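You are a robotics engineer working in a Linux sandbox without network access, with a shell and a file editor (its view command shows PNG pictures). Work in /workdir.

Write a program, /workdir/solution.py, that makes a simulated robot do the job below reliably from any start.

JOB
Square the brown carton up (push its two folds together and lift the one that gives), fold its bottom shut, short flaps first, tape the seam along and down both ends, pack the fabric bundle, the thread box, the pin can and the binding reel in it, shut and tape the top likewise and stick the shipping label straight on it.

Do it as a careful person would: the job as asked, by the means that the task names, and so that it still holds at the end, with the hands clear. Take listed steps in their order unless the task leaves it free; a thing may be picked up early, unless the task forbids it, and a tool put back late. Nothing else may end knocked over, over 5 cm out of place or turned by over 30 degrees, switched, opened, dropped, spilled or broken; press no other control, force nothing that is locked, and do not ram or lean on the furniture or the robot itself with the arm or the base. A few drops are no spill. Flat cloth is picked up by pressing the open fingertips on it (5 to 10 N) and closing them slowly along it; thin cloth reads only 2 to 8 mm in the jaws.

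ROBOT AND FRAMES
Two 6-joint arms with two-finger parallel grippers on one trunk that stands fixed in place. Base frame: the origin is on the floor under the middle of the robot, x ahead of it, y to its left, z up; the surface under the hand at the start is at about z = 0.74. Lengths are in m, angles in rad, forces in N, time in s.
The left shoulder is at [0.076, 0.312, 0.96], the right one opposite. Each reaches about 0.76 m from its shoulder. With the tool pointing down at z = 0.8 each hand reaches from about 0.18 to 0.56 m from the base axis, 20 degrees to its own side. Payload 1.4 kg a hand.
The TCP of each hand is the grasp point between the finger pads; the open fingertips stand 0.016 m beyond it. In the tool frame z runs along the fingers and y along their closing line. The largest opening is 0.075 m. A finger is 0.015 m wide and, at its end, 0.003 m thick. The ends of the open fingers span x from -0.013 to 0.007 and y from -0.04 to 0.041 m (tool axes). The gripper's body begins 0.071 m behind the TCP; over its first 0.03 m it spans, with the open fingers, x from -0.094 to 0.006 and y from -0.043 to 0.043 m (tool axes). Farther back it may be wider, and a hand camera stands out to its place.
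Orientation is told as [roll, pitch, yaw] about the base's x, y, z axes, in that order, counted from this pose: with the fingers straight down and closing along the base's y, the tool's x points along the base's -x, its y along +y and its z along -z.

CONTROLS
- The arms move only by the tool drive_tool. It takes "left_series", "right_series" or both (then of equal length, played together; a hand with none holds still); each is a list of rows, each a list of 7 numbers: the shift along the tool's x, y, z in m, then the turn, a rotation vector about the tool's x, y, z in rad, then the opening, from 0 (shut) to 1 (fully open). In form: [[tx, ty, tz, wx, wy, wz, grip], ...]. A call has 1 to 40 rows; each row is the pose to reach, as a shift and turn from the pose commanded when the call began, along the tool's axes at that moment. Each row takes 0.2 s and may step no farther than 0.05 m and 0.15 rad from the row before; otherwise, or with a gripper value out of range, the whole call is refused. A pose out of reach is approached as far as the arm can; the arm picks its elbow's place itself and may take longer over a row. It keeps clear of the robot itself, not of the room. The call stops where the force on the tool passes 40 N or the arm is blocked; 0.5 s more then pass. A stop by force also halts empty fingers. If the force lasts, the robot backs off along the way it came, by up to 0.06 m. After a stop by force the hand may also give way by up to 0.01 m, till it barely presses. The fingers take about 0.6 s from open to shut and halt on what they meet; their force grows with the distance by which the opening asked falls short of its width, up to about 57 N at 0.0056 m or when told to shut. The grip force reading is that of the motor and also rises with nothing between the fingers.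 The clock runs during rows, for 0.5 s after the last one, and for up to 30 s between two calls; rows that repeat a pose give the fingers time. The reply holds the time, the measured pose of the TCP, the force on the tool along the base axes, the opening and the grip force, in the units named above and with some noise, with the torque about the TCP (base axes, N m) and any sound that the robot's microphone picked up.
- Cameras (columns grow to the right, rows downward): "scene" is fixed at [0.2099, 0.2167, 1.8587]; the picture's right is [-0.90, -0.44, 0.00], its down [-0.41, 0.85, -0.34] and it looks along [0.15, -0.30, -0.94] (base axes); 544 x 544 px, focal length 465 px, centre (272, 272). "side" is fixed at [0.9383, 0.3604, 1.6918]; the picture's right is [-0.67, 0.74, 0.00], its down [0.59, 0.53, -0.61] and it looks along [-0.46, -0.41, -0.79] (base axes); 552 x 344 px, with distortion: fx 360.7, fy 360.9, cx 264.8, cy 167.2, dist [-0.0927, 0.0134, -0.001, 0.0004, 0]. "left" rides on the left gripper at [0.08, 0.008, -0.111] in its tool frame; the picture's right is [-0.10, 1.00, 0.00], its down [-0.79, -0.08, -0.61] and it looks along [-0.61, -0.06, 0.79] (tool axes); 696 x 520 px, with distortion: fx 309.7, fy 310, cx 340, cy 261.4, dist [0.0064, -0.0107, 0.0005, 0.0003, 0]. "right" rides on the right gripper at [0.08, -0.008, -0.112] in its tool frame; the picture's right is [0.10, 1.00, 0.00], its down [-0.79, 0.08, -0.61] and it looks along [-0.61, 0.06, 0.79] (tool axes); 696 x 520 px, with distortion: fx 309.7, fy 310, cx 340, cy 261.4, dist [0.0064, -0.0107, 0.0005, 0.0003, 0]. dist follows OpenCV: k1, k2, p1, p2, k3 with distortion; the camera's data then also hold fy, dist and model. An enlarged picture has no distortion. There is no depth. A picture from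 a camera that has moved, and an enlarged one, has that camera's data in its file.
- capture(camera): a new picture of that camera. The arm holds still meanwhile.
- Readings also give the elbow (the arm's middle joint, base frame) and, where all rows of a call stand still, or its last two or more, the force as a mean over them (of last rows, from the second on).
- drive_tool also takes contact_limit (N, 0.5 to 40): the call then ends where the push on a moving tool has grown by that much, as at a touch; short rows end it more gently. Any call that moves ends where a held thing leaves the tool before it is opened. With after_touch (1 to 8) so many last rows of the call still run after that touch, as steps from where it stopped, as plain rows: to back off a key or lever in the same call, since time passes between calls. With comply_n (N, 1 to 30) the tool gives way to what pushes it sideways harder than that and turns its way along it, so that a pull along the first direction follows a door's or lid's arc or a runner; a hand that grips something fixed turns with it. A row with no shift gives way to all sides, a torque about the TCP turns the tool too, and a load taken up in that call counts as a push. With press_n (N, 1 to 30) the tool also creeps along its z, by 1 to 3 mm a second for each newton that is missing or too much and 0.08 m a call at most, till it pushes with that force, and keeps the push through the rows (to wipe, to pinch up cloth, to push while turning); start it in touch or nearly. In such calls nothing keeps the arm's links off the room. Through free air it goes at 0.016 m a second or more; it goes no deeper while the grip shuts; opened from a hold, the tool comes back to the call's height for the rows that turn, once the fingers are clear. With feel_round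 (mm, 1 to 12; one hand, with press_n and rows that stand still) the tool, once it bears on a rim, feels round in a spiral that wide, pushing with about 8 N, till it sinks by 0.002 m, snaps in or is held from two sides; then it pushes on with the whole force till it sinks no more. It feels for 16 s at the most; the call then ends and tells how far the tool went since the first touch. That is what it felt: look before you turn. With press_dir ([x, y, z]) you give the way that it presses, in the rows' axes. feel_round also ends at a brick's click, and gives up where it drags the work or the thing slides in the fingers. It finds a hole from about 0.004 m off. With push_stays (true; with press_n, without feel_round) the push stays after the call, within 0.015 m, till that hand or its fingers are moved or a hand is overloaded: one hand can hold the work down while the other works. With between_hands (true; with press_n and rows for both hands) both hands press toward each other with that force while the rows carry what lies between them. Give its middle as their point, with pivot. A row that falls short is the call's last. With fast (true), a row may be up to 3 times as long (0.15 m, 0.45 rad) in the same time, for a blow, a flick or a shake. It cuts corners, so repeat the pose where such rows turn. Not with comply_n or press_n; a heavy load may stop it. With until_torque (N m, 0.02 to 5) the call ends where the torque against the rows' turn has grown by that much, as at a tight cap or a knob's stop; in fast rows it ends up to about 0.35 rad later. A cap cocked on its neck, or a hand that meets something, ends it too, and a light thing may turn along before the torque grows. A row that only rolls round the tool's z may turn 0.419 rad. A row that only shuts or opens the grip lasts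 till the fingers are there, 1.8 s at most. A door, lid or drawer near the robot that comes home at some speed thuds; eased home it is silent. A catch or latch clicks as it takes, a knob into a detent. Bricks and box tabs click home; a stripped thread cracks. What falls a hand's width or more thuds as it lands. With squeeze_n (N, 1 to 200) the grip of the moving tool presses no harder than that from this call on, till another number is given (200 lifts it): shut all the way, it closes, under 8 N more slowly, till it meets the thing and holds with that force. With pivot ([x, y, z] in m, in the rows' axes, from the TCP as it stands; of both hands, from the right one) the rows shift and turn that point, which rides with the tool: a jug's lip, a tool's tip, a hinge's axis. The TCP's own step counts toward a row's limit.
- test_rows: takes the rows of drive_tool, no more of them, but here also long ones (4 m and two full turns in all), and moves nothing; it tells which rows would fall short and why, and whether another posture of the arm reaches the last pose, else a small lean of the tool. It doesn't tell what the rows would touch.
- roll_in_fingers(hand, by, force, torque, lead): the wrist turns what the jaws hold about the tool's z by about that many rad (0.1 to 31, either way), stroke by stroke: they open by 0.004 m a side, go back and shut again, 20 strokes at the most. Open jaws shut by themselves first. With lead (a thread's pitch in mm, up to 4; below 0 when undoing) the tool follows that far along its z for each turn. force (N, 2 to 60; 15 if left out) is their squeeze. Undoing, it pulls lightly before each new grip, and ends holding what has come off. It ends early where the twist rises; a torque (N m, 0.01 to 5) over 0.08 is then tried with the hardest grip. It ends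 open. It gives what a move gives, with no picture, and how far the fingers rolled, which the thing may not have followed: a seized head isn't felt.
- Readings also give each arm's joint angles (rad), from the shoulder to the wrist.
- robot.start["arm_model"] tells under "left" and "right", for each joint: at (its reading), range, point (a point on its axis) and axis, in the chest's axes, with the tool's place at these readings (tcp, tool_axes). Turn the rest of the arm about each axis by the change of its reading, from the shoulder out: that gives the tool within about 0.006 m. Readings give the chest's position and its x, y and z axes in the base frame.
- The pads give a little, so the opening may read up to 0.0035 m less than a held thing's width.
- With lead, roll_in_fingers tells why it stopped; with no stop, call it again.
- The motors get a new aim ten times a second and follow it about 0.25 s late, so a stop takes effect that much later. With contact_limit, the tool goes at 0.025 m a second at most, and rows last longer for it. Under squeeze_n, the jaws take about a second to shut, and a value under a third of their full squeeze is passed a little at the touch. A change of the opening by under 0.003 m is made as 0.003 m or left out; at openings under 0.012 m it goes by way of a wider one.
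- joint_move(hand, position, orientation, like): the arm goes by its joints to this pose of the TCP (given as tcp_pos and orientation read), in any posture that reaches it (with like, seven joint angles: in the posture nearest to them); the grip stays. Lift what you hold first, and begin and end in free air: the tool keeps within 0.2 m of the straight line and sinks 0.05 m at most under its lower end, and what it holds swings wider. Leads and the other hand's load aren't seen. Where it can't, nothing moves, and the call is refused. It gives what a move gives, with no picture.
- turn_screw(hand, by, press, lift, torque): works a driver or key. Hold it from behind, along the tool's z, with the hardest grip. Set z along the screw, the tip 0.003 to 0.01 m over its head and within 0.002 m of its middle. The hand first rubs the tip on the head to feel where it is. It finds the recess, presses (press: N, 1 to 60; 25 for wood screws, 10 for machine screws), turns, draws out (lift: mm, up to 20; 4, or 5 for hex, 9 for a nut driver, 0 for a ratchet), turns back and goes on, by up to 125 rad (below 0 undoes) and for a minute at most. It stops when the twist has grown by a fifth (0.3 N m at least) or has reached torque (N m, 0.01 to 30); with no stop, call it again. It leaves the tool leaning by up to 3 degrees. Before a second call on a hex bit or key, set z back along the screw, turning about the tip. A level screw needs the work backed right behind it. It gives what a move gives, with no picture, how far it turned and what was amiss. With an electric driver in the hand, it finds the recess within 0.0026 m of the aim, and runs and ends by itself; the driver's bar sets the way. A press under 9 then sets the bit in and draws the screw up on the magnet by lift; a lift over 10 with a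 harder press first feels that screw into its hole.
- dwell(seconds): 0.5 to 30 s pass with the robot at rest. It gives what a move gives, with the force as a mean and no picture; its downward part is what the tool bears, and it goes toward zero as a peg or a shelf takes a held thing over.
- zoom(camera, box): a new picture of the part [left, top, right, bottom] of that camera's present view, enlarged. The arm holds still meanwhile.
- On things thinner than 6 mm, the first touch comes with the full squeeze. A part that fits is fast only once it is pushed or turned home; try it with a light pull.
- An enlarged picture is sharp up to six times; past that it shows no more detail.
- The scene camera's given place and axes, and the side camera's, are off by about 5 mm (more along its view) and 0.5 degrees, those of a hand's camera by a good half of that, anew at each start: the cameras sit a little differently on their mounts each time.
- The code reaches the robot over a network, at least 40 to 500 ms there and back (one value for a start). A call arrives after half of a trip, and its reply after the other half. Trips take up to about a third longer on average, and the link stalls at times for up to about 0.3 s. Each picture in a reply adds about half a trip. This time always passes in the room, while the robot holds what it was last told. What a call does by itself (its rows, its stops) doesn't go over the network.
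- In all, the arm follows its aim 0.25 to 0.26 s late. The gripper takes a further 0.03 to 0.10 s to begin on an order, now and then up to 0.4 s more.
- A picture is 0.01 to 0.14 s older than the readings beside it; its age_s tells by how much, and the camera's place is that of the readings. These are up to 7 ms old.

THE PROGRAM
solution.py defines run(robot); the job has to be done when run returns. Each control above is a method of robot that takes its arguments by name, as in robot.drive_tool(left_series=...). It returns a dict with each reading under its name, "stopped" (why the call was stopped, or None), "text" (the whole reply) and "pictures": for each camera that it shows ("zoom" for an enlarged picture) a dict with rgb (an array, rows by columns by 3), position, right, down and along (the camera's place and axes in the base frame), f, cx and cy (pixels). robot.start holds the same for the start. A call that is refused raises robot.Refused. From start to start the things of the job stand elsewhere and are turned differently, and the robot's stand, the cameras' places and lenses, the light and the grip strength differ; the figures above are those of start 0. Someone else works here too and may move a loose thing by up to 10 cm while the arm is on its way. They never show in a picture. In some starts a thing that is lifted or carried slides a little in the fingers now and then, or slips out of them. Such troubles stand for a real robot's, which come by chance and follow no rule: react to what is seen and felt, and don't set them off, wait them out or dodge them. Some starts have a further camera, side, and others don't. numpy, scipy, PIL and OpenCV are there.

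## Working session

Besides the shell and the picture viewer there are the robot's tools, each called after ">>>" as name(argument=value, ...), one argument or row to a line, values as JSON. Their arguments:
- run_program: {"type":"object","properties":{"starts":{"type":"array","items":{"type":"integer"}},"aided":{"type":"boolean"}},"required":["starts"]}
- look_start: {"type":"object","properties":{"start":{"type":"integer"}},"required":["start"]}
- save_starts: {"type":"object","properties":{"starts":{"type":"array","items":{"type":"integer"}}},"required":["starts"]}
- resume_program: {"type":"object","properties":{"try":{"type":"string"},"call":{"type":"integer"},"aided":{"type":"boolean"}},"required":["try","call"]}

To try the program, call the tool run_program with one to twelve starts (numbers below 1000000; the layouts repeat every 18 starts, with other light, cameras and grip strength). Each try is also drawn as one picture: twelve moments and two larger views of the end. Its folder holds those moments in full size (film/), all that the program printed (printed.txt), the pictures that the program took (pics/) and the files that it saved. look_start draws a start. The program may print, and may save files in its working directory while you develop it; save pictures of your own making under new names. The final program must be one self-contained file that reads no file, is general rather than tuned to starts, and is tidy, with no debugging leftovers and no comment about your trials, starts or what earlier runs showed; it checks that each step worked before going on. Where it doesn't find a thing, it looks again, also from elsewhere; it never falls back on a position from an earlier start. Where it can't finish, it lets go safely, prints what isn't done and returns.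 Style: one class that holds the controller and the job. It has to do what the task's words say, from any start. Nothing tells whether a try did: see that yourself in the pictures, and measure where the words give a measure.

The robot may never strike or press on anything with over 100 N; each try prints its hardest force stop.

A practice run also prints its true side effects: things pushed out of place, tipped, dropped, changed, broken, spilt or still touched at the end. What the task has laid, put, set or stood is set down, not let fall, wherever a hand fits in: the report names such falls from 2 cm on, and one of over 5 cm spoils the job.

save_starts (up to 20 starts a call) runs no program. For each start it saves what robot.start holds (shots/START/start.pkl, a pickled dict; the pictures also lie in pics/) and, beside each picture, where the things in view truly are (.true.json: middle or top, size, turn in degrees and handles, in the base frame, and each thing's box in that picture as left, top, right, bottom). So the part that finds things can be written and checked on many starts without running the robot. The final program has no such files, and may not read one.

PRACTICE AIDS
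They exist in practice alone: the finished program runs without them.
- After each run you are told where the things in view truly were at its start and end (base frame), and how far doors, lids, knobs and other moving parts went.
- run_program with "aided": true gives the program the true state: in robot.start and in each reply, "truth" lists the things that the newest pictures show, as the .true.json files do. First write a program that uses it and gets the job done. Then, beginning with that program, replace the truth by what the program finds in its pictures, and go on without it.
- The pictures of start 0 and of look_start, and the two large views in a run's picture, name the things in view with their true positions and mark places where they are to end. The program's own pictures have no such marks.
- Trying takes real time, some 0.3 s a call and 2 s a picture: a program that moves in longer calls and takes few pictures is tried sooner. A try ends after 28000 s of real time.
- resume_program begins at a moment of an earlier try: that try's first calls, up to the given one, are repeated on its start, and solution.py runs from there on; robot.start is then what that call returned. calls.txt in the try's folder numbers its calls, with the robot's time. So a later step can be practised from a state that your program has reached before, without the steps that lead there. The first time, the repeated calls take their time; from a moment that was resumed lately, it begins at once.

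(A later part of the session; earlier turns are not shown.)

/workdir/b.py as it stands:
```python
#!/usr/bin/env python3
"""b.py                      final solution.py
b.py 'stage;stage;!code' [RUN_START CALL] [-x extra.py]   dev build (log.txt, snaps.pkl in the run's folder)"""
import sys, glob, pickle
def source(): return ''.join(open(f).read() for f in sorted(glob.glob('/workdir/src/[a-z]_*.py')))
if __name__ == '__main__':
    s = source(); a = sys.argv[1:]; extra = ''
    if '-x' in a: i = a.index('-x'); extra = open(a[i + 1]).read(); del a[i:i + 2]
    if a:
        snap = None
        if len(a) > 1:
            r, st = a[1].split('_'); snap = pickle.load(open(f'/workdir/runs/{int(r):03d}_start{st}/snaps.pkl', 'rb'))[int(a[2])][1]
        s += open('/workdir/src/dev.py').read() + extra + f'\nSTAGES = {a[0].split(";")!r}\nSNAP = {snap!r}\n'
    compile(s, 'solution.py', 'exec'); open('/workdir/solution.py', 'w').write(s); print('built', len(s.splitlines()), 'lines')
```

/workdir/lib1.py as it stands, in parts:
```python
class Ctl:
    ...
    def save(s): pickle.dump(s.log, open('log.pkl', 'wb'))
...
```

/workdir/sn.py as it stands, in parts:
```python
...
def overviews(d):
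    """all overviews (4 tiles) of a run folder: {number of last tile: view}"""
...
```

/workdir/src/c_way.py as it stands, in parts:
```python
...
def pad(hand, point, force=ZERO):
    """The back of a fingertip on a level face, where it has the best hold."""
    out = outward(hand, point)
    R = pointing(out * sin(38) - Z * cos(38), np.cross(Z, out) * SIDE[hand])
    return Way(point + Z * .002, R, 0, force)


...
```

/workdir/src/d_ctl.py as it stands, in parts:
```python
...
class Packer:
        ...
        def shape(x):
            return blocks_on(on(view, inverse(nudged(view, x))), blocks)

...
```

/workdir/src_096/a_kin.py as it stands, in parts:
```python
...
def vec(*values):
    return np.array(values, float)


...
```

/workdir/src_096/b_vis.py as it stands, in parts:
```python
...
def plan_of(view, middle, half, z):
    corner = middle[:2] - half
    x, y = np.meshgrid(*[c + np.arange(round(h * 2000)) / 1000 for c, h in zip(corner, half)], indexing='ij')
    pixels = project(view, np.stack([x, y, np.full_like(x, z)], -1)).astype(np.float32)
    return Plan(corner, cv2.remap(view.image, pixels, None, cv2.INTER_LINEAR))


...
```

```bash
cd /workdir && sed -n 331,640p src/e_job.py; cat src/dev.py; cat sn.py
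```

```text
    def crease_long_flap(self, wall, start):
        """Bends the pinched flap from this angle down on to the short ones, and lets it spring back."""
        self.go('left', *[long_pinch(self.carton, wall, angle, 2 + angle / 14)
                          for angle in np.linspace(start, 84, 6)[1:]], step=.01)
        require(self.holds_card('left') and self.arrived(['left'], .026), 'a long flap does not go down')
        self.go('left', long_pinch(self.carton, wall, 62, 2), long_pinch(self.carton, wall, 45), step=.012)

    def release_long_flap(self, near_angle):
        self.grip(['left'], .3)
        self.go('left', backed(self.way['left'], .06))
        self.carton = self.carton._replace(up=(near_angle, 85, 40, 85))
        self.find_carton(self.carton)

    def fold_far_flap(self):
        """Starts the far long flap over the short ones, which the right hand holds down."""
        self.travel(right=short_hold(self.carton, .07))
        self.go('right', short_hold(self.carton, .03), short_hold(self.carton, -.013, 3), step=.01)
        self.pinch_long_flap(FAR)
        self.go('left', *[long_pinch(self.carton, FAR, angle, 2) for angle in (25, 40, 55)], step=.01)
        self.grip(['right'], .1)
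        self.go('right', *[shifted(short_hold(self.carton, z), Y * y, grip=.1) for y, z in ((0, .03), (-.02, .1))])
        self.park('right')
        self.carry_by_flap(FAR, 55, CREASE_YAW)
        self.crease_long_flap(FAR, 55)
        self.release_long_flap(0)

    def fold_near_flap(self):
        """Folds the near long flap, and turns the carton by it to where the gun can follow the seam."""
        self.pinch_long_flap(NEAR)
        self.carry_by_flap(NEAR, 0, 18)
        self.crease_long_flap(NEAR, 0)
        self.carry_by_flap(NEAR, 45, SEAM_YAW)
        self.release_long_flap(40)

    def press_long_flaps(self):
        """Pushes both long flaps level at once, so that they stay low enough for one hand to span them."""
        def pushes(*angle_push_and_gap):
            return {hand: long_push(hand, self.carton, *angle_push_and_gap) for hand in SIDE}

        self.travel(**pushes(18, 0, .015))
        self.move(pushes(25), pushes(50, 2), pushes(70, 5), pushes(91, 7), step=.008)
        self.move(pushes(65, 1), pushes(45), pushes(30, 0, .015), step=.012)
        self.carton = self.carton._replace(up=(47, 85, 47, 85))
        self.find_carton(self.carton)

    def roll(self, *points):
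        """Takes the gun's roller through points: y, z, tilt, and its push ahead and down."""
        self.go('right', *[rolling(self.carton, self.load['right'][1], y, z, tilt, vec(0, ahead, -down))
                           for y, z, tilt, ahead, down in points], step=.006)
        roller, goal = (place(pose, self.way['right'].at) for pose in (self.pose('right'), self.way['right']))
        require(norm(roller - goal) < .06, 'the tape gun is held up')
        return place(inverse(rim(self.carton)), roller)

    def hold_seam(self):
        """Holds both long flaps shut with the open left hand."""
        self.travel(left=seam_hold(self.carton, .075))
        self.go('left', *[seam_hold(self.carton, *step) for step in ((.035, 0), (.02, 4), (.004, 8), (.004, 20))],
                step=.008)
        require(abs(self.pose('left').p[2] - self.way['left'].p[2]) < .012, 'the long flaps do not lie level')

    def start_tape(self):
        """Rolls tape up the right end and on to the middle of the seam."""
        self.travel(right=rolling(self.carton, self.load['right'][1], -ON_END - .035, -.05, 0))
        self.gauge_gun()
        self.sounds = ''
        x, y, _ = self.roll((-ON_END - .03, -.05, 0, 0, 0), (-ON_END, -.05, 0, 0, 0), (-ON_END, -.05, 0, 6.5, 0))
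        require(abs(y + ON_END) < .015, "the roller is not on the carton's end")
        self.carton = shifted(self.carton, self.carton.R @ vec(-x, y + ON_END, 0))
        self.roll((-ON_END, -.004, 0, 6.5, 0))
        require('rip' in self.sounds, 'no tape is heard to unroll on the right end')
        require(any(self.roll((-ON_END, z, 0, 2.5, 0))[1] > .018 - ON_END for z in np.arange(.014, .05, .006)),
                'the roller does not get over the edge')
        z = self.roll((.025 - ON_END, ON_TOP, 0, 1, 1), (.025 - ON_END, ON_TOP, 0, 1, 7), (-.02, ON_TOP, 0, .4, 8))[2]
        require(abs(z - ON_TOP) < .014, 'the roller is not on the seam')
        self.load['right'] = GUN, shifted(self.load['right'][1], X * (ON_TOP - z))

    def end_tape(self):
        """Rolls tape along the rest of the seam and down the left end."""
        carton = self.carton
        self.go('left', seam_hold(carton, .006), seam_hold(carton, .04), step=.01)
        self.go('left', brace(carton, .03), by_joints=True)
        self.go('left', brace(carton, .004), brace(carton, .004, 18), step=.008)
        self.roll((.04, ON_TOP, 28, .4, 8), (ON_END - .03, ON_TOP, 55, .4, 6.5))
        self.roll((ON_END - .012, ON_TOP, 55, 0, 2), (ON_END + .002, .003, 55, 0, .5))
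        self.sounds = ''
        self.roll((ON_END, -.008, 55, -2, .5), (ON_END, -.012, 55, -6, .5))
        y = self.roll((ON_END, -.06, 55, -6, .5))[1]
        require(abs(y - ON_END) < .015, "the roller is not on the carton's end")
        require('rip' in self.sounds, 'no tape is heard to unroll on the left end')

    def cut_tape(self):
        """Tilts the gun till its blade bites, lifts both hands and takes the gun back the way it came."""
        grasp, self.sounds = self.load['right'][1], ''
        for tilt in (34, 26, 18):
            if 'snap' not in self.sounds:
                self.roll((ON_END + .003, -.062, tilt, -6, .5))
        self.carton = self.carton._replace(up=SHUT)
        self.roll((ON_END + .003, -.06, 35, 0, 0), (ON_END + .03, -.055, 40, 0, 0))
        self.go('right', rolling(self.carton, grasp, ON_END + .03, .05, 45))
        self.go('left', brace(self.carton, .004), brace(self.carton, .04)._replace(grip=.3), step=.006)
        self.park('left')
        self.go('right', *[rolling(self.carton, grasp, y, .05, tilt) for y, tilt in ((.04, 28), (-.02, 0), (-.15, 0))])

    def taped(self):
        """Whether a strip has been laid and cut, and is seen to cover the upper seam."""
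        if self.carton.up != SHUT:
            return False
        self.find_carton(self.carton)
        return taped_share(self.last_seen['carton'], self.carton) > .9

    def tape(self):
        """Tapes the upper seam along and down both ends, and lays the gun down again."""
        if self.taped():
            return
        self.fetch(GUN)
        self.hold_seam()
        self.start_tape()
        self.end_tape()
        self.cut_tape()
        self.put('right', self.gun_spot)
        require(self.taped(), 'the tape does not cover the seam')

    def straighten(self, yaw):
        """Turns the shut carton back across the bench."""
        self.slide_carton(standing(*self.bench.p[:2], yaw, 90, SHUT, self.carton.down), TOP_SPOTS)

    def lay_on_side(self):
        """Lifts the carton between two fingertips and rolls it on to its far wall."""
        def squeezes(*where):
            return {hand: squeeze(hand, frame, *where) for hand in SIDE}

        self.straighten(0)
        before, frame = self.carton, lying(*self.carton.p[:2], heading(self.carton))
        self.travel(**squeezes(-.035, .125, 35, 0, .03))
        self.move(squeezes(-.035, .125, 35, 0), squeezes(-.035, .125, 35, 7), step=.01)
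        self.move(*[squeezes(*where, 7) for where in ((-.03, .15, 42), (-.01, .185, 68), (.01, .18, 97))], step=.005)
        self.move(squeezes(.01, .16, 97, 7), squeezes(.02, .118, 100, 7), step=.006)
        self.move(squeezes(.02, .119, 100, 0), squeezes(.02, .122, 97, 0, .04), step=.01)
        self.carton = on_its_side(*place(frame, X * .02)[:2], heading(before), 90, SHUT)
        on_side = self.find_carton(self.carton)
        self.find_carton(before)
        require(taped_share(self.last_seen['carton'], self.carton) < .5, 'the carton has not swung over')
        self.carton = on_side

    def on_its_bottom(self):
        """Finds the carton, whose outline is the same on its side as on its bottom, and tells which it is."""
        middle, yaw = place(self.find_carton(self.carton), Z * FLAP / 2), heading(self.carton)
        if gapes(self.last_seen['carton'], middle):
            return upright(self.find_carton(standing(*middle[:2], yaw, down=SHUT)))
        return upright(self.find_carton(on_its_side(middle[0] + FLAP / 2, middle[1], yaw, 90, SHUT)))

    def stand_on_bottom(self):
        if not self.on_its_bottom():
            self.stand_up(standing(*self.bench.p[:2], 0, down=SHUT))
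            require(self.on_its_bottom(), 'the carton does not stand on its bottom')

    def pack(self, name):
        """Sets an item down in its corner of the carton."""
        hand = HANDLER[name]
        self.fetch(name)
        ways = lowering(self.carton, *self.load[hand])
        try:
            self.travel(**{hand: ways[0]})
            self.go(hand, *ways[1:], step=.012)
        except RuntimeError:
            if self.load[hand] or norm((self.pose(hand).p - self.carton.p)[:2]) > .12:
                raise
            self.go(hand, ways[0])  # it slipped over the opening, so it may lie inside
            self.find_carton(self.carton)
            return require(not self.note(name, self.overview(), *WORKTOP), f'the {name} fell beside the carton')
        require(self.pose(hand).p[2] < rim(self.carton).p[2] - .015, f'the {name} does not go into the carton')
        self.load[hand] = None
        self.grip([hand], min((self.opening(hand) + .009) / JAWS, 1))
        self.go(hand, *ways[-2::-1])
        self.find_carton(self.carton)

    def take_label(self):
        """Pinches the end that stands out from the feeder and peels the label off."""
        label = shifted(self.find(LABEL), Z * LABEL_HEIGHT)
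        self.travel(left=label_pinch(label, .05, .035)._replace(grip=.4))
        label = fit_label(self.hand_view('left'), label, height_spread=.02)
        require(label, 'the label is not where it was seen')
        self.go('left', label_pinch(label, .04), label_pinch(label), step=.01)
        self.grip(['left'], 0)
        self.load['left'] = LABEL, label_pinch(lying(0, 0, 0, 0))._replace(R=pointing(X, -Y))
        self.go('left', label_pinch(label, -.01, .04), label_pinch(label, -.014, .11), step=.008)

    def label_spot(self):
        return on(rim(self.carton), lying(-.034, 0, -90, CARD))

    def lay_label(self):
        """Lays the label along the near flap, and lets go of it while the right hand holds it down."""
        self.straighten(LABEL_YAW)
        if not self.load['left']:
            self.take_label()
        spot, grasp = self.label_spot(), self.load['left'][1]
        self.travel(left=laying(spot, grasp, 42, .02))
        label = fit_label(self.close_up(spot.p, .15), on(self.pose('left'), inverse(grasp)), LABEL_DROOP)
        self.load['left'] = None
        require(label, 'the label is not in the jaws')
        grasp = on(inverse(label), Way(*self.pose('left')))
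        self.go('left', *[laying(spot, grasp, *step) for step in ((42, .01), (42, 0), (20, 0), (0, 0))], step=.005)
        self.travel(right=stamp(spot, LABEL_THIRD, .03))
        self.go('right', *stamps(spot, LABEL_THIRD, .008)[:-2], step=.01)
        self.go('left', shifted(self.way['left'], Z * .004, grip=.15))
        self.go('left', shifted(self.way['left'], spot.R @ vec(-.04, 0, .002)), step=.005)
        self.move({'left': shifted(self.way['left'], Z * .04), 'right': stamp(spot, .008, .03)})
        self.park('left')

    def press_label(self):
        """Presses the whole label on, and sees whether it lies straight."""
        spot = self.label_spot()
        self.travel(right=stamp(spot, 0, .03))
        self.go('right', *stamps(spot, -.01, -.029, -.047, .027, .047), stamp(spot, .047, .04), step=.012)
        self.find_carton(self.carton)
        spot = self.label_spot()
        label = fit_label(self.close_up(spot.p, .15), spot)
        require(label and label.R[:, 0] @ spot.R[:, 0] > cos(5), 'the label does not lie straight on the carton')

    def slide_aside(self):
        """Slides the finished carton off the place where the gun lay at first, if it stands too near."""
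        def merit(goal):
            return min(level_gap(carton_posts(goal), taken), .06) - norm(goal.p - self.carton.p) / 5

        taken = np.vstack([carried(self.gun_home, POSTS[GUN]), carried(self.things[LABEL], POSTS[LABEL])])
        self.slide_carton(max((changed(self.carton, 0, dy, 0) for dy in (0, .04, .07, .1, .13)), key=merit), TOP_SPOTS)

    def gun_is_home(self):
        self.park()
        off = on(inverse(self.gun_home), self.find(GUN))
        return norm(off.p) < .025 and off.R[0, 0] > cos(12)

    def put_gun_back(self):
        """Lays the gun down as it lay at first."""
        def comfort(grasp):
            return min(self.comfort(GUN, pose, grasp, self.posts(GUN)) for pose in (self.things[GUN], self.gun_home))

        self.room_made = False
        if not self.gun_is_home():
            self.pick(GUN, [max(moving_grasps(GUN), key=comfort)])
            self.put('right', self.gun_home)
            require(self.gun_is_home(), 'the tape gun does not lie as it did')

    def let_go(self):
        """Takes both hands off what they touch, sets down what they carry, and parks them."""
        if not self.arrived(self.adrift, .03):
            self.take_over()
        busy = [hand for hand in ('right', 'left') if norm(self.pose(hand).p - parked(hand).p) > .05]
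        if busy:
            self.move({hand: Way(*self.pose(hand), None if self.load[hand] else min(self.opening(hand) / JAWS + .2, 1))
                       for hand in busy})
        for hand in busy:
            way = self.way[hand]
            self.go(hand, above(hand, way, .05) if self.load[hand] else eased(hand, backed(way, .06)))
        for hand, load in self.load.items():
            if load and load[0] != LABEL:
                self.put(hand, self.taken_from[hand])
        self.park()

    def look_again(self):
        """Finds the carton after a mishap, in which it may have sheared, risen or fallen."""
        if carton := self.carton:
            others = [lie(*carton.p[:2], heading(carton), skew)
                      for lie in (standing, on_its_side) for skew in (25, 45, 65, 85) if shears(carton)]
            self.find_carton(carton, *others)

    def attempt(self, step, *arguments):
        """Does a step; when it fails, lets go, looks at the carton again and begins the step anew."""
        for tries_left in (3, 2, 1, 0):
            try:
                if tries_left < 3:
                    self.let_go()
                    self.look_again()
                if self.room_made:
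                    self.keep_room()
                return step(*arguments)
            except (RuntimeError, self.robot.Refused) as trouble:
                if not tries_left:
                    raise
                print(f'Trying again, as {trouble}.')

    def work(self):
        """Does the job, or as much of it as can be done."""
        shut = [(self.fold_short_flaps,), (self.fold_far_flap,), (self.fold_near_flap,), (self.press_long_flaps,)]
        job = {'square the carton up': [(self.map_table,), (self.calibrate,), (self.map_table,), (self.map_room,),
                                        (self.make_room,), (self.open_carton,), (self.erect,), (self.square,)],
               'fold its bottom shut': shut,
               'tape its bottom': [(self.tape,)],
               'pack it': [(self.lay_on_side,), (self.stand_on_bottom,), *[(self.pack, name) for name in ITEMS]],
               'shut its top': shut,
               'tape its top': [(self.tape,)],
               'stick the label on': [(self.lay_label,), (self.press_label,)],
               'put the tape gun back': [(self.slide_aside,), (self.put_gun_back,)]}
        try:
            for part, steps in list(job.items()):
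                for step in steps:
                    self.attempt(*step)
                del job[part]
        except (RuntimeError, self.robot.Refused) as trouble:
            print(f'Stopped, as {trouble}. Still to do: {", ".join(job)}.')
            with contextlib.suppress(RuntimeError, self.robot.Refused):
                self.let_go()


# ================= dev harness
import pickle, base64, zlib, traceback, time, sys
np.set_printoptions(precision=3, suppress=True, linewidth=200)
LOG = []; TRUTH = {}; N = [0]
def log(*a): LOG.append(' '.join(str(x) for x in a))
def mm(v): return '[' + ' '.join(str(int(round(x * 1000))) for x in v) + ']'
def true_carton():
    t = TRUTH; k = 'brown carton'
    if not all(n in t for n in (k, k + ' back wall')): return ''
    f, b = (vec(*t[k + n]['centre']) for n in ('', ' back wall'))
    flaps = ' '.join(w[0] + e[0] + f"{t[n]['now']:.0f}" for e in ('bottom', 'top') for w in ('left', 'right', 'front', 'back') if (n := f'{k} {w} {e} flap') in t and abs(t[n]['now']) > 2.5)
    return f"C{mm((f + b) / 2)} y{(t[k]['yaw'] + 180) % 180 - 90:.0f} t{t[k]['tilt']} s{180 - t[k + ' back wall']['now']:.0f} {flaps}"
def wrap(name, after):
    f = getattr(Packer, name, None)
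    def g(self, *a, **k):
        t = time.process_time(); r = f(self, *a, **k); after(self, r, time.process_time() - t, *a, **k); return r
    if f: setattr(Packer, name, g)
def after_call(self, r, dt, control, **k):
    N[0] += 1; TRUTH.update({t['name']: t for t in r.get('truth', [])})
    if control in ('drive_tool', 'joint_move', 'dwell'):
        fr = [f.name for f in traceback.extract_stack() if f.name not in ('g', 'after_call', 'play', 'drive', 'move', 'go', 'both', '<genexpr>', '<lambda>')][-1]
        s = ''
        for h in SIDE:
            if h + '_series' in k or k.get('hand') == h:
                p = self.pose(h); w = self.way[h]
                s += f" {h[0]}{mm(p.p + p.R @ w.at)} e{mm(p.p + p.R @ w.at - w.p - w.R @ w.at)} r{np.degrees(norm(rotation_vector(p.R @ w.R.T))):.0f} o{self.opening(h) * 1000:.1f}"
        notes = [l[:110] for l in r.get('text', '').splitlines() if any(w in l for w in ('out of reach', 'leant', 'heard', 'left the'))]
        log(N[0], fr, s, true_carton(), *notes, r.get('stopped') or '')
wrap('call', after_call)
wrap('find_carton', lambda self, c, dt, *a, **k: log(N[0], f'  SEEN C{mm(c.p)} y{heading(c):.1f} s{c.skew:.1f} up{c.up} fit {FIT[0]:.2f} true', true_carton(), f'{dt:.0f}s'))
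def after_note(self, r, dt, name, *a, **k):
    t = TRUTH.get('red tape gun' if name == GUN else name)
    p = r and (on(r, lying(.030, .018, 0, 0)).p if name == GUN else r.p)
    log(N[0], '  SEEN', name, r and f'{mm(p[:2])} y{bearing(r.R[:, 0]):.0f}', t and f"true {mm(t['centre'])} y{t['yaw']} t{t['tilt']}")
wrap('note', after_note)
wrap('calibrate', lambda self, r, dt: log('  CAL', *[f'{np.degrees(o[:6]).round(1)}{mm(o[6:])}' for o in self.arm_error.values()], self.scene_error, f'{dt:.0f}s'))
wrap('sighting', lambda self, r, dt, *a: LOG.__setitem__(-1, LOG[-1] + f' |{r and len(r[0])}'))
wrap('best_spot', lambda self, r, dt, name, *a: log('  SPOT', name, mm(r.p[:2]), f'{bearing(r.R[:, 0]):.0f} {dt:.0f}s'))
wrap('plan_zone', lambda self, r, dt: log('  ZONE flat', mm(self.flat_spot.p[:2]), 'bench', mm(self.bench.p[:2]), 'edge', np.round(self.edge, 3)))
wrap('roll', lambda self, r, dt, *a: LOG.__setitem__(-1, LOG[-1] + f' ROLLER {mm(r)}'))
def after_room(self, r, dt):
    from PIL import Image
    Image.fromarray((np.minimum(self.room.image, .03) / .03 * 150 + 100 * (self.room.image > 0)).astype(np.uint8)[::-2, ::-2]).save('room.png')
wrap('map_room', after_room)
def look(self, cam, p, half):
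    v = view_of(self.robot.capture(camera=cam)['pictures'][cam]); N[0] += 1; c = project(v, np.array(p)); r = half * v.focal[0] / norm(v.p - p); h, w = v.image.shape[:2]
    self.call('zoom', camera=cam, box=[int(max(c[0] - r * w / h, 0)), int(max(c[1] - r, 0)), int(min(c[0] + r * w / h, w)), int(min(c[1] + r, h))])
FIT = [0]; _fit = fit_carton; _like = likeness
def fit_carton(*a):
    r = _fit(*a); FIT[0] = r[1]; return r
def likeness(*a):
    r = _like(*a); log(N[0], f'  like {r[0]:.2f} {mm(r[1])}'); return r
_hub = hub_offset; _tape = taped_share
def taped_share(*a):
    r = _tape(*a); log(N[0], f'  taped {r:.2f}'); return r
def hub_offset(v):
    r = _hub(v); log(N[0], '  hub', r if r is None else (r * 1000).round(1)); return r
_fl = fit_label
def fit_label(v, g, *a, **k):
    r = _fl(v, g, *a, **k); t = TRUTH.get(LABEL)
    if traceback.extract_stack()[-2].name != 'detect_label': log(N[0], '  labelfit', r and (mm(r.p), mm(on(inverse(g), r).p), round(float(bearing(on(inverse(g), r).R[:, 0])), 1)), t and f"true {mm(t['centre'])} y{t['yaw']} z{mm(t['foot_top_z'])}")
    return r
def plain(v):
    if isinstance(v, tuple) and hasattr(v, '_fields'):
        return ('@' + type(v).__name__, [plain(x) for x in (v._replace(image=v.image.shape) if isinstance(v, View) else v)])
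    if isinstance(v, dict): return {k: plain(x) for k, x in v.items() if k != 'pictures'}
    if isinstance(v, (list, tuple)): return type(v)(plain(x) for x in v)
    if isinstance(v, np.ndarray): return ('@a', v.shape, (np.minimum(v, .1) * 1000).astype(np.uint8).tobytes()) if v.size > 50000 else ('@l', v.tolist())
    return v.item() if isinstance(v, np.generic) else v
def fancy(v):
    if isinstance(v, tuple) and v and isinstance(v[0], str) and v[0][0] == '@':
        if v[0] == '@l': return np.array(v[1])
        if v[0] == '@a': return np.frombuffer(v[2], np.uint8).reshape(v[1]) / 1000
        r = globals()[v[0][1:]](*[fancy(x) for x in v[1]])
        return r._replace(image=np.zeros(r.image, np.float32)) if v[0] == '@View' else r
    if isinstance(v, dict): return {k: fancy(x) for k, x in v.items()}
    return type(v)(fancy(x) for x in v) if isinstance(v, (list, tuple)) else v
SNAPS = {}
def snap(self, name):
    SNAPS[N[0]] = (name, base64.b64encode(zlib.compress(pickle.dumps((N[0], TRUTH, plain({k: v for k, v in self.__dict__.items() if k != 'robot'}))), 9)))
    log(f'== {name} @{N[0]}')
_att = Packer.attempt
def attempt(self, step, *a):
    def logged(*a):
        snap(self, step.__name__ + ''.join(f'({x!r})' for x in a))
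        try: return step(*a)
        except Exception as e: log('FAILED', repr(e)); print(step.__name__, N[0], str(e)[:70]); raise
    if SKIP[0]:
        if SKIP[0][0] == step.__name__ and (len(SKIP[0]) == 1 or a == SKIP[0][1:]): SKIP[1] -= 1
        if SKIP[1]: return
        SKIP[0] = None
    if step.__name__ == STOP[0]: raise StopIteration
    return _att(self, logged, *a)
Packer.attempt = attempt; SKIP = [None, 1]; STOP = [None]
def job(self, first=None, nth=1, stop=None):
    SKIP[:] = (first,) if isinstance(first, str) else first, nth; STOP[0] = stop
    try: self.work()
    except StopIteration: pass
def run(robot):
    if SNAP:
        self = Packer.__new__(Packer); N[0], t, d = pickle.loads(zlib.decompress(base64.b64decode(SNAP))); TRUTH.update(t)
        self.__dict__.update(fancy(d)); self.robot = robot; self.call('capture', camera='scene')
    else: self = Packer(robot)
    try:
        for name in STAGES:
            snap(self, name); exec('self.' + name + '()' * (name[-1] != ')') if not name.startswith('!') else name[1:], globals(), {'self': self})
        snap(self, 'end')
    except Exception as e:
        log('FAILED', repr(e), '' if isinstance(e, RuntimeError) else traceback.format_exc()); print(LOG[-1][:100]); snap(self, 'failed')
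    open('log.txt', 'w').write('\n'.join(LOG) + '\n'); pickle.dump(SNAPS, open('snaps.pkl', 'wb'))
import b; exec(b.source()+open('src/dev.py').read())
def snapshot(run,n):
    r,st=run.split('_'); s=pickle.load(open(f'runs/{int(r):03d}_start{st}/snaps.pkl','rb'))[n][1]
    P=Packer.__new__(Packer); _,t,d=pickle.loads(zlib.decompress(base64.b64decode(s))); P.__dict__.update(fancy(d)); return P,t
import json, glob
from PIL import Image
def picture(f):
    f=f.rsplit('.',1)[0]; d=json.load(open(f+'.json')); d['rgb']=np.array(Image.open(f+'.png').convert('RGB')); return view_of(d)
def blockgap(balls,blk):
    ax=np.array([unit(v) for v in blk[1:]]); h=norm(blk[1:]); d=abs((balls[:,:3]-blk[0])@ax.T)-h
    return (norm(np.maximum(d,0))-balls[:,3])
def overviews(d):
    """all overviews (4 tiles) of a run folder: {number of last tile: view}"""
    fs=sorted(glob.glob(d+'/pics/*_zoom.json')); js=[json.load(open(f)) for f in fs]; f0=json.load(open(d+'/pics/000_scene.json')); out={}; i=0
    while i+3<len(js):
        if all(abs(j['f']/f0['f']-js[i]['f']/f0['f'])<1e-3 for j in js[i:i+4]) and abs(js[i]['cx']-f0['cx']*js[i]['f']/f0['f'])<2 and abs(js[i]['cy']-f0['cy']*js[i]['f']/f0['f'])<2 and js[i+1]['cx']<js[i]['cx']-99 and js[i+2]['cy']<js[i]['cy']-99:
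            out[int(fs[i+3].split('/')[-1][:3])]=(lambda i=i: view_of({**js[i],'rgb':np.vstack([np.hstack([np.array(Image.open(fs[k][:-4]+'png').convert('RGB')) for k in (r,r+1)]) for r in (i,i+2)])})); i+=4
        else: i+=1
    return out
```

```bash
cd /workdir && export OMP_NUM_THREADS=1 && sed -n 365,425p runs/101_start270/calls.txt | paste - - - ; ls runs/101_start270; ls runs/101_start270/pics | grep png | awk -F_ '$1>405 && $1<470' | tr '\n' ' '; ls -d runs/*216*; grep -l -i "slipped" runs/*/printed.txt | wc -l; grep -h -B6 "slipped" runs/*/log.txt | grep -i -E "left the|SEEN tape gun" | cut -c1-200 | tail -40
```

```text
365 711.2 s drive_tool	366 716.0 s drive_tool	367 718.4 s drive_tool
368 720.8 s drive_tool	369 721.9 s drive_tool	370 723.0 s drive_tool
371 729.5 s drive_tool	372 729.6 s zoom	373 729.9 s zoom
374 730.1 s zoom	375 730.2 s zoom	376 730.4 s zoom
377 735.4 s drive_tool	378 739.8 s drive_tool	379 742.8 s drive_tool
380 747.4 s drive_tool	381 747.5 s zoom	382 747.8 s zoom
383 748.0 s zoom	384 748.1 s zoom	385 748.2 s zoom
386 748.5 s zoom	387 753.9 s drive_tool	388 754.0 s capture
389 755.8 s drive_tool	390 757.0 s drive_tool	391 758.8 s drive_tool
392 764.2 s drive_tool	393 770.9 s drive_tool	394 777.6 s drive_tool
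395 778.4 s drive_tool	396 779.7 s drive_tool	397 781.1 s drive_tool
398 782.5 s drive_tool	399 787.3 s drive_tool	400 789.3 s joint_move
401 790.2 s joint_move	402 790.3 s zoom	403 790.6 s zoom
404 790.8 s zoom	405 790.9 s zoom	406 791.0 s zoom
407 791.3 s zoom	408 791.5 s zoom	409 791.6 s zoom
410 791.8 s zoom	411 791.9 s zoom	412 797.8 s drive_tool
413 797.9 s capture	414 800.7 s drive_tool	415 800.8 s capture
416 803.0 s drive_tool	417 803.1 s capture	418 806.1 s drive_tool
419 806.2 s capture	420 807.8 s drive_tool	421 807.9 s capture
422 810.1 s drive_tool	423 810.2 s capture	424 812.5 s drive_tool
425 812.5 s capture		
calls.txt
film
film.png
pics
printed.txt
solution.py
406_zoom.png 407_zoom.png 408_zoom.png 420_zoom.png 421_zoom.png 422_zoom.png 423_zoom.png 424_zoom.png 429_zoom.png 430_zoom.png 431_zoom.png 432_zoom.png 433_zoom.png 434_zoom.png 437_right.png 451_zoom.png 452_zoom.png 453_zoom.png 454_zoom.png 455_zoom.png 456_zoom.png 457_zoom.png 458_zoom.png 459_zoom.png 460_zoom.png 463_right.png 465_right.png 467_right.png 469_right.png runs/094_start216
21
80 pick  r[596 -218 821] e[19 0 17] r5 o0.0 C[523 66 746] y-21 t0 s2  stopped in row 6 (right hand): the held thing left the tool; the commanded pose is now the measured one stopped in row 6 (right ha
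337 travel  r[370 -584 930] e[-213 -471 151] r96 o0.0 C[479 -21 785] y52 t90 s90 lb90 rb90 fb90 bb90 lt89 rt87 ft81 bt80 stopped in row 4 (right hand): the held thing left the tool; the commanded pose
321 pick  l[321 443 807] e[-1 -1 0] r0 o36.5 C[460 -28 785] y-1 t90 s88 lb90 rb90 fb90 bb90 ft-4 stopped in row 5 (left hand): the held thing left the tool; the commanded pose is now the measured one 
488 travel  r[714 -227 911] e[118 -122 133] r160 o0.0 C[484 -16 785] y53 t90 s90 lb90 rb90 fb90 bb90 lt89 ft83 bt83 stopped in row 5 (right hand): the held thing left the tool; the commanded pose is n
519 pick  r[440 -524 818] e[10 2 14] r3 o0.0 C[458 -44 785] y50 t90 s90 lb90 rb90 fb90 bb90 lt87 rt87 ft47 bt47 stopped in row 5 (right hand): the held thing left the tool; the commanded pose is now t
```

```bash
cd /workdir && export OMP_NUM_THREADS=1 && cat > t_f1.py <<'E'
from sn import *
d='runs/101_start270'
o=overviews(d); print(sorted(o)[-6:])
T=[]
for k in sorted(o)[-6:-3]+sorted(o)[-1:]:
    pl=plan_of(o[k](),vec(.52,-.2,0),vec(.28,.36),.77)
    T.append(np.clip(pl.image[::-1,::-1]*190,0,255).astype(np.uint8))
a=np.hstack([T[0],T[-1]])
b=np.hstack([np.array(Image.open(d+f'/pics/{n}.png').convert('RGB')) for n in ('463_right','469_right')])
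b=np.pad(b,((0,0),(0,a.shape[1]-b.shape[1]),(0,0)))
Image.fromarray(np.vstack([a,b])).save('v/m.png')
E
python3 t_f1.py; grep -H "held thing left" runs/*/log.txt | cut -c1-150; grep -c "slipped" runs/*/printed.txt | grep -v ":0"
```

```text
[424, 433, 455, 460, 497, 502]
runs/077_start7/log.txt:100 pick  r[616 -107 835] e[22 6 31] r6 o0.0 C[477 192 746] y12 t0 s2  stopped in row 6 (right hand): the held thing left the 
runs/077_start7/log.txt:FAILED RuntimeError('a move was stopped: stopped in row 6 (right hand): the held thing left the tool; the commanded pose is no
runs/080_start8/log.txt:80 pick  r[596 -218 821] e[19 0 17] r5 o0.0 C[523 66 746] y-21 t0 s2  stopped in row 6 (right hand): the held thing left the t
runs/080_start8/log.txt:337 travel  r[370 -584 930] e[-213 -471 151] r96 o0.0 C[479 -21 785] y52 t90 s90 lb90 rb90 fb90 bb90 lt89 rt87 ft81 bt80 stopp
runs/091_start115/log.txt:321 pick  l[321 443 807] e[-1 -1 0] r0 o36.5 C[460 -28 785] y-1 t90 s88 lb90 rb90 fb90 bb90 ft-4 stopped in row 5 (left hand
runs/091_start115/log.txt:488 travel  r[714 -227 911] e[118 -122 133] r160 o0.0 C[484 -16 785] y53 t90 s90 lb90 rb90 fb90 bb90 lt89 ft83 bt83 stopped 
runs/095_start207/log.txt:519 pick  r[440 -524 818] e[10 2 14] r3 o0.0 C[458 -44 785] y50 t90 s90 lb90 rb90 fb90 bb90 lt87 rt87 ft47 bt47 stopped in r
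runs/080_start8/printed.txt:2
runs/087_start101/printed.txt:1
runs/088_start115/printed.txt:1
runs/088_start117/printed.txt:1
runs/088_start119/printed.txt:1
runs/091_start115/printed.txt:4
runs/093_start200/printed.txt:1
runs/093_start205/printed.txt:1
runs/093_start210/printed.txt:1
runs/094_start206/printed.txt:2
runs/094_start216/printed.txt:1
runs/094_start220/printed.txt:1
runs/095_start207/printed.txt:2
runs/097_start236/printed.txt:1
runs/097_start243/printed.txt:1
runs/097_start245/printed.txt:1
runs/098_start253/printed.txt:1
runs/100_start265/printed.txt:1
runs/100_start274/printed.txt:1
runs/101_start270/printed.txt:1
runs/101_start279/printed.txt:1
```

View /workdir/v/m.png

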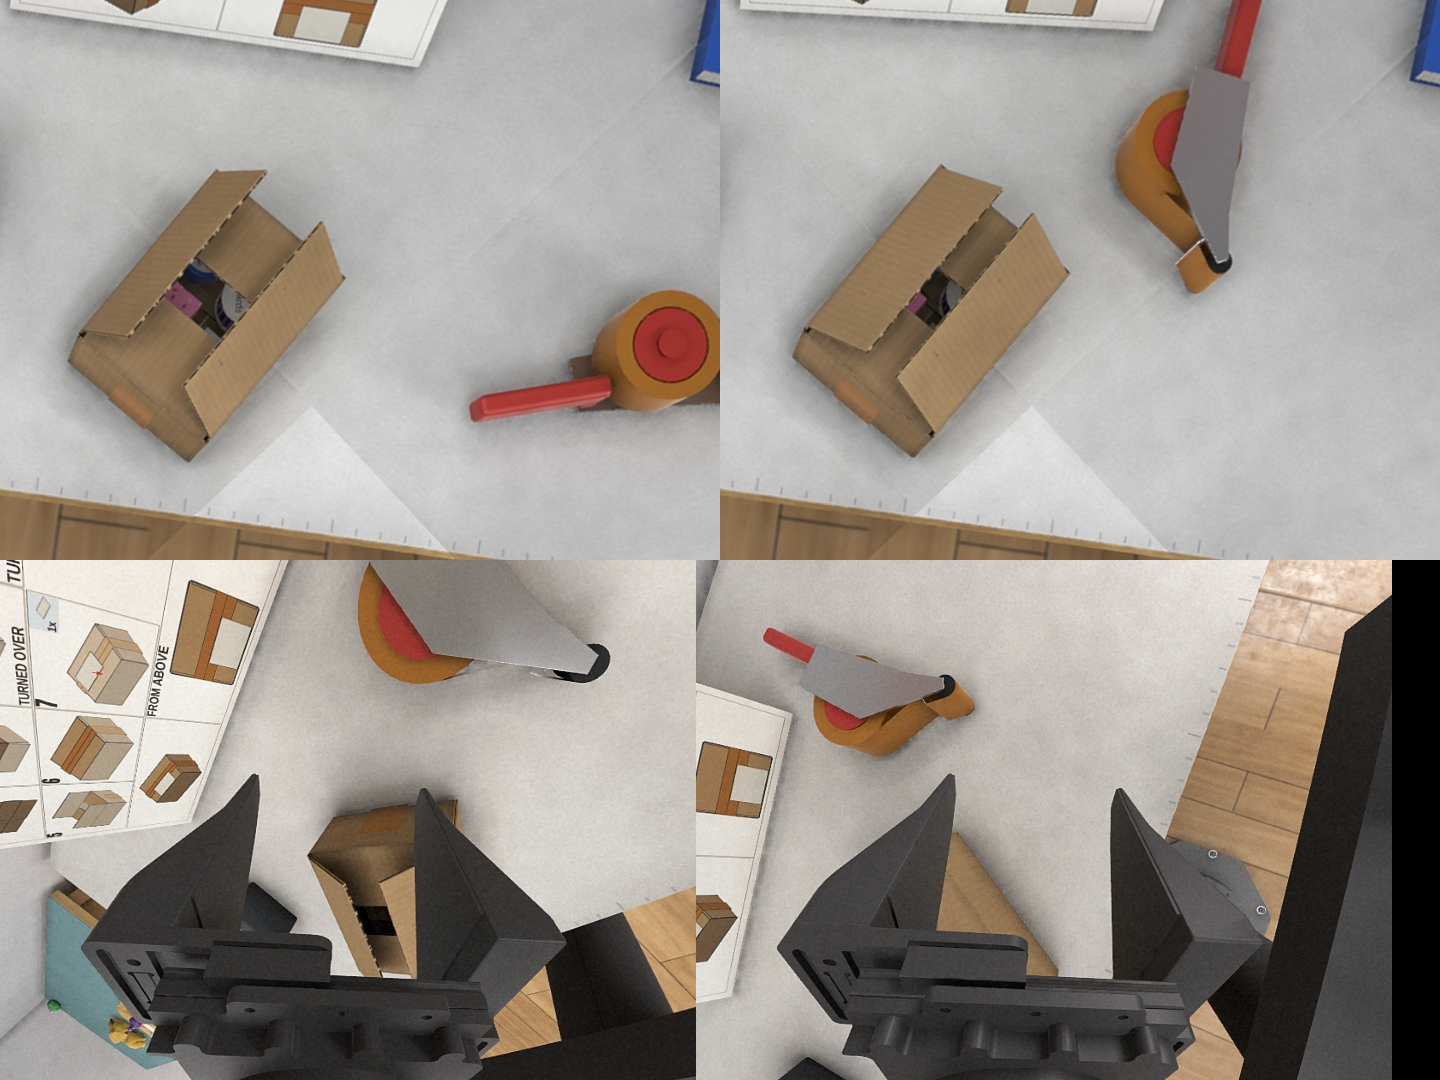

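```bash
cd /workdir && export OMP_NUM_THREADS=1 && cat > t_f1.py <<'E'
from sn import *
d='runs/094_start216'
o=overviews(d); print(sorted(o)[-6:])
k=sorted(o)[-1]
pl=plan_of(o[k](),vec(.52,-.2,0),vec(.26,.36),.77)
T=[np.clip(pl.image[::-1,::-1]*190,0,255).astype(np.uint8)]
r=[f for f in sorted(glob.glob(d+'/pics/*_right.png')) if int(f.split('/')[-1][:3])>k]
T.append(np.array(Image.open(r[0]).convert('RGB')))
Image.fromarray(np.hstack(T)).save('v/m.png')
E
python3 t_f1.py; cat runs/094_start216/printed.txt; grep -H "force on the tool" runs/09[3-9]*/printed.txt runs/10*/printed.txt | cut -c1-110; grep -H -B4 "force on the tool" runs/0[89]*/log.txt | grep -E "open_carton|push" | cut -c1-210 | tail -30
```

```text
[273, 279, 313, 319, 353, 358]
Trying again, as a thing has slipped out of the jaws.
Trying again, as the tape gun is nowhere to be seen.
Trying again, as the tape gun is nowhere to be seen.
Stopped, as the tape gun is nowhere to be seen. Still to do: tape its bottom, pack it, shut its top, tape its top, stick the label on.
runs/098_start247/printed.txt:Trying again, as a move was stopped in row 3 (right hand): the force on the tool
runs/098_start263/printed.txt:Trying again, as a move was stopped in row 3 (right hand): the force on the tool
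runs/100_start265/printed.txt:Trying again, as a move was stopped in row 3 (right hand): the force on the tool
runs/100_start266/printed.txt:Trying again, as a move was stopped in row 3 (right hand): the force on the tool
runs/100_start268/printed.txt:Trying again, as a move was stopped in row 3 (right hand): the force on the tool
runs/100_start269/printed.txt:Trying again, as a move was stopped in row 3 (left hand): the force on the tool 
runs/100_start274/printed.txt:Trying again, as a move was stopped in row 5 (right hand): the force on the tool
runs/101_start270/printed.txt:Trying again, as a move was stopped in row 27 (left hand): the force on the tool
runs/081_start6/log.txt-114 push  l[467 173 743] e[-2 4 5] r1 o38.1 r[464 -188 739] e[-2 5 -1] r0 o0.0 C[470 -7 746] y0 t0 s2  
runs/081_start6/log.txt-115 push  l[466 171 763] e[-3 4 -5] r1 o38.1 r[466 -189 740] e[0 4 0] r0 o0.0 C[468 -8 756] y0 t3 s2  
runs/081_start6/log.txt-116 push  l[465 168 793] e[-5 4 -5] r1 o38.1 r[465 -187 739] e[-1 7 -1] r1 o0.0 C[468 -9 771] y0 t8 s2  
runs/081_start6/log.txt-117 push  l[465 161 822] e[-5 4 -6] r1 o38.1 r[465 -185 740] e[-1 9 0] r1 o0.0 C[468 -11 786] y0 t13 s2  
runs/081_start6/log.txt:118 push  l[468 149 852] e[-1 1 -6] r3 o38.1 r[463 -193 740] e[-3 0 0] r2 o0.0 C[469 -8 752] y-1 t1 s5  stopped in row 3 (left hand): the force on the tool passed its limit at 40 N (the 
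runs/082_start16/log.txt-102 push  l[478 169 743] e[3 4 7] r0 o38.1 r[466 -194 739] e[-3 3 -1] r1 o0.0 C[470 -17 746] y-1 t0 s2  
runs/082_start16/log.txt-103 push  l[476 169 762] e[1 5 -4] r1 o38.1 r[467 -193 740] e[-2 4 0] r1 o0.0 C[468 -17 756] y0 t3 s2  
runs/082_start16/log.txt-104 push  l[475 164 791] e[0 5 -6] r0 o38.1 r[467 -191 740] e[-2 6 0] r1 o0.0 C[468 -18 770] y0 t8 s2  
runs/082_start16/log.txt-105 push  l[475 159 821] e[1 6 -5] r0 o38.1 r[467 -190 740] e[-2 7 0] r1 o0.0 C[468 -20 786] y-1 t13 s2  
runs/082_start16/log.txt:106 push  l[477 155 830] e[3 11 -27] r2 o38.1 r[464 -199 740] e[-5 -2 0] r2 o0.0 C[470 -19 750] y-1 t3 s4  stopped in row 3 (left hand): the force on the tool passed its limit at 40 N (
runs/092_start14/log.txt-185 push  l[485 183 743] e[3 7 7] r1 o38.0 r[499 -181 740] e[0 5 0] r0 o0.0 C[492 7 746] y3 t0 s2  
runs/092_start14/log.txt-186 push  l[480 181 761] e[-2 6 -6] r1 o38.0 r[499 -180 740] e[0 5 0] r0 o0.0 C[490 7 755] y4 t3 s2  
runs/092_start14/log.txt-187 push  l[479 178 788] e[-3 8 -8] r1 o38.0 r[498 -178 740] e[-1 8 0] r1 o0.0 C[489 6 768] y4 t7 s2  
runs/092_start14/log.txt-188 push  l[479 173 820] e[-3 8 -7] r2 o38.0 r[499 -177 740] e[0 9 0] r1 o0.0 C[489 4 784] y4 t12 s2  
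runs/092_start14/log.txt:189 push  l[481 159 852] e[-1 4 -5] r3 o38.0 r[496 -186 741] e[-3 0 1] r2 o0.0 C[490 6 752] y4 t3 s5  stopped in row 3 (left hand): the force on the tool passed its limit at 40 N (the r
```

View /workdir/v/m.png

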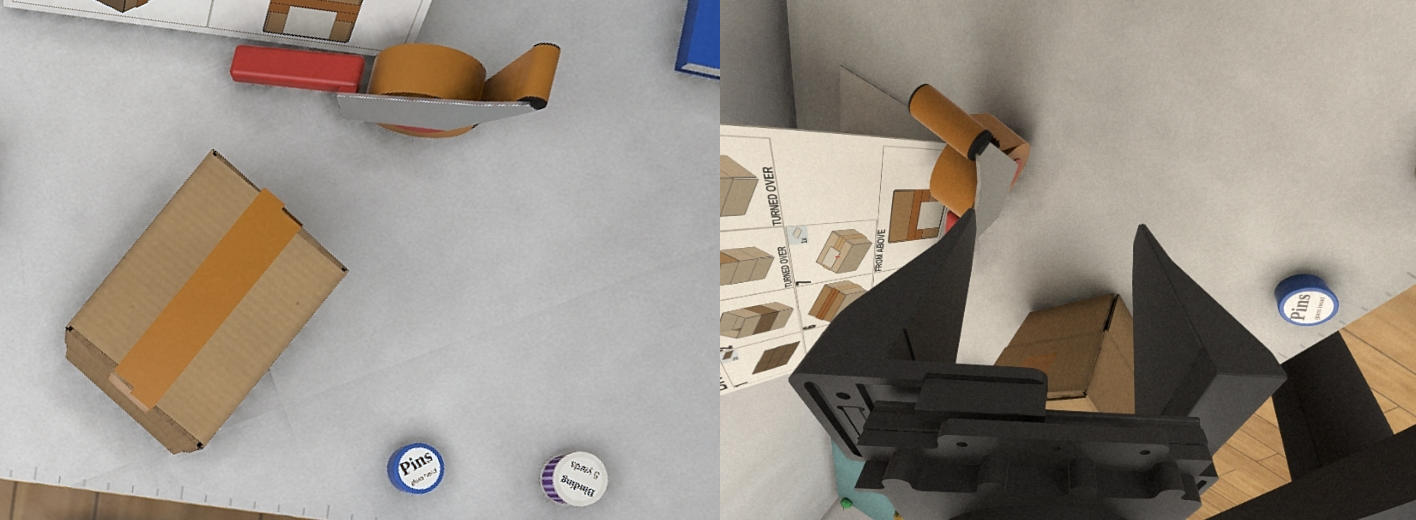

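```bash
cd /workdir && export OMP_NUM_THREADS=1 && cp -r src src_100 && python3 b.py "!job(self, stop='lay_on_side')"
```

```text
built 2142 lines
```

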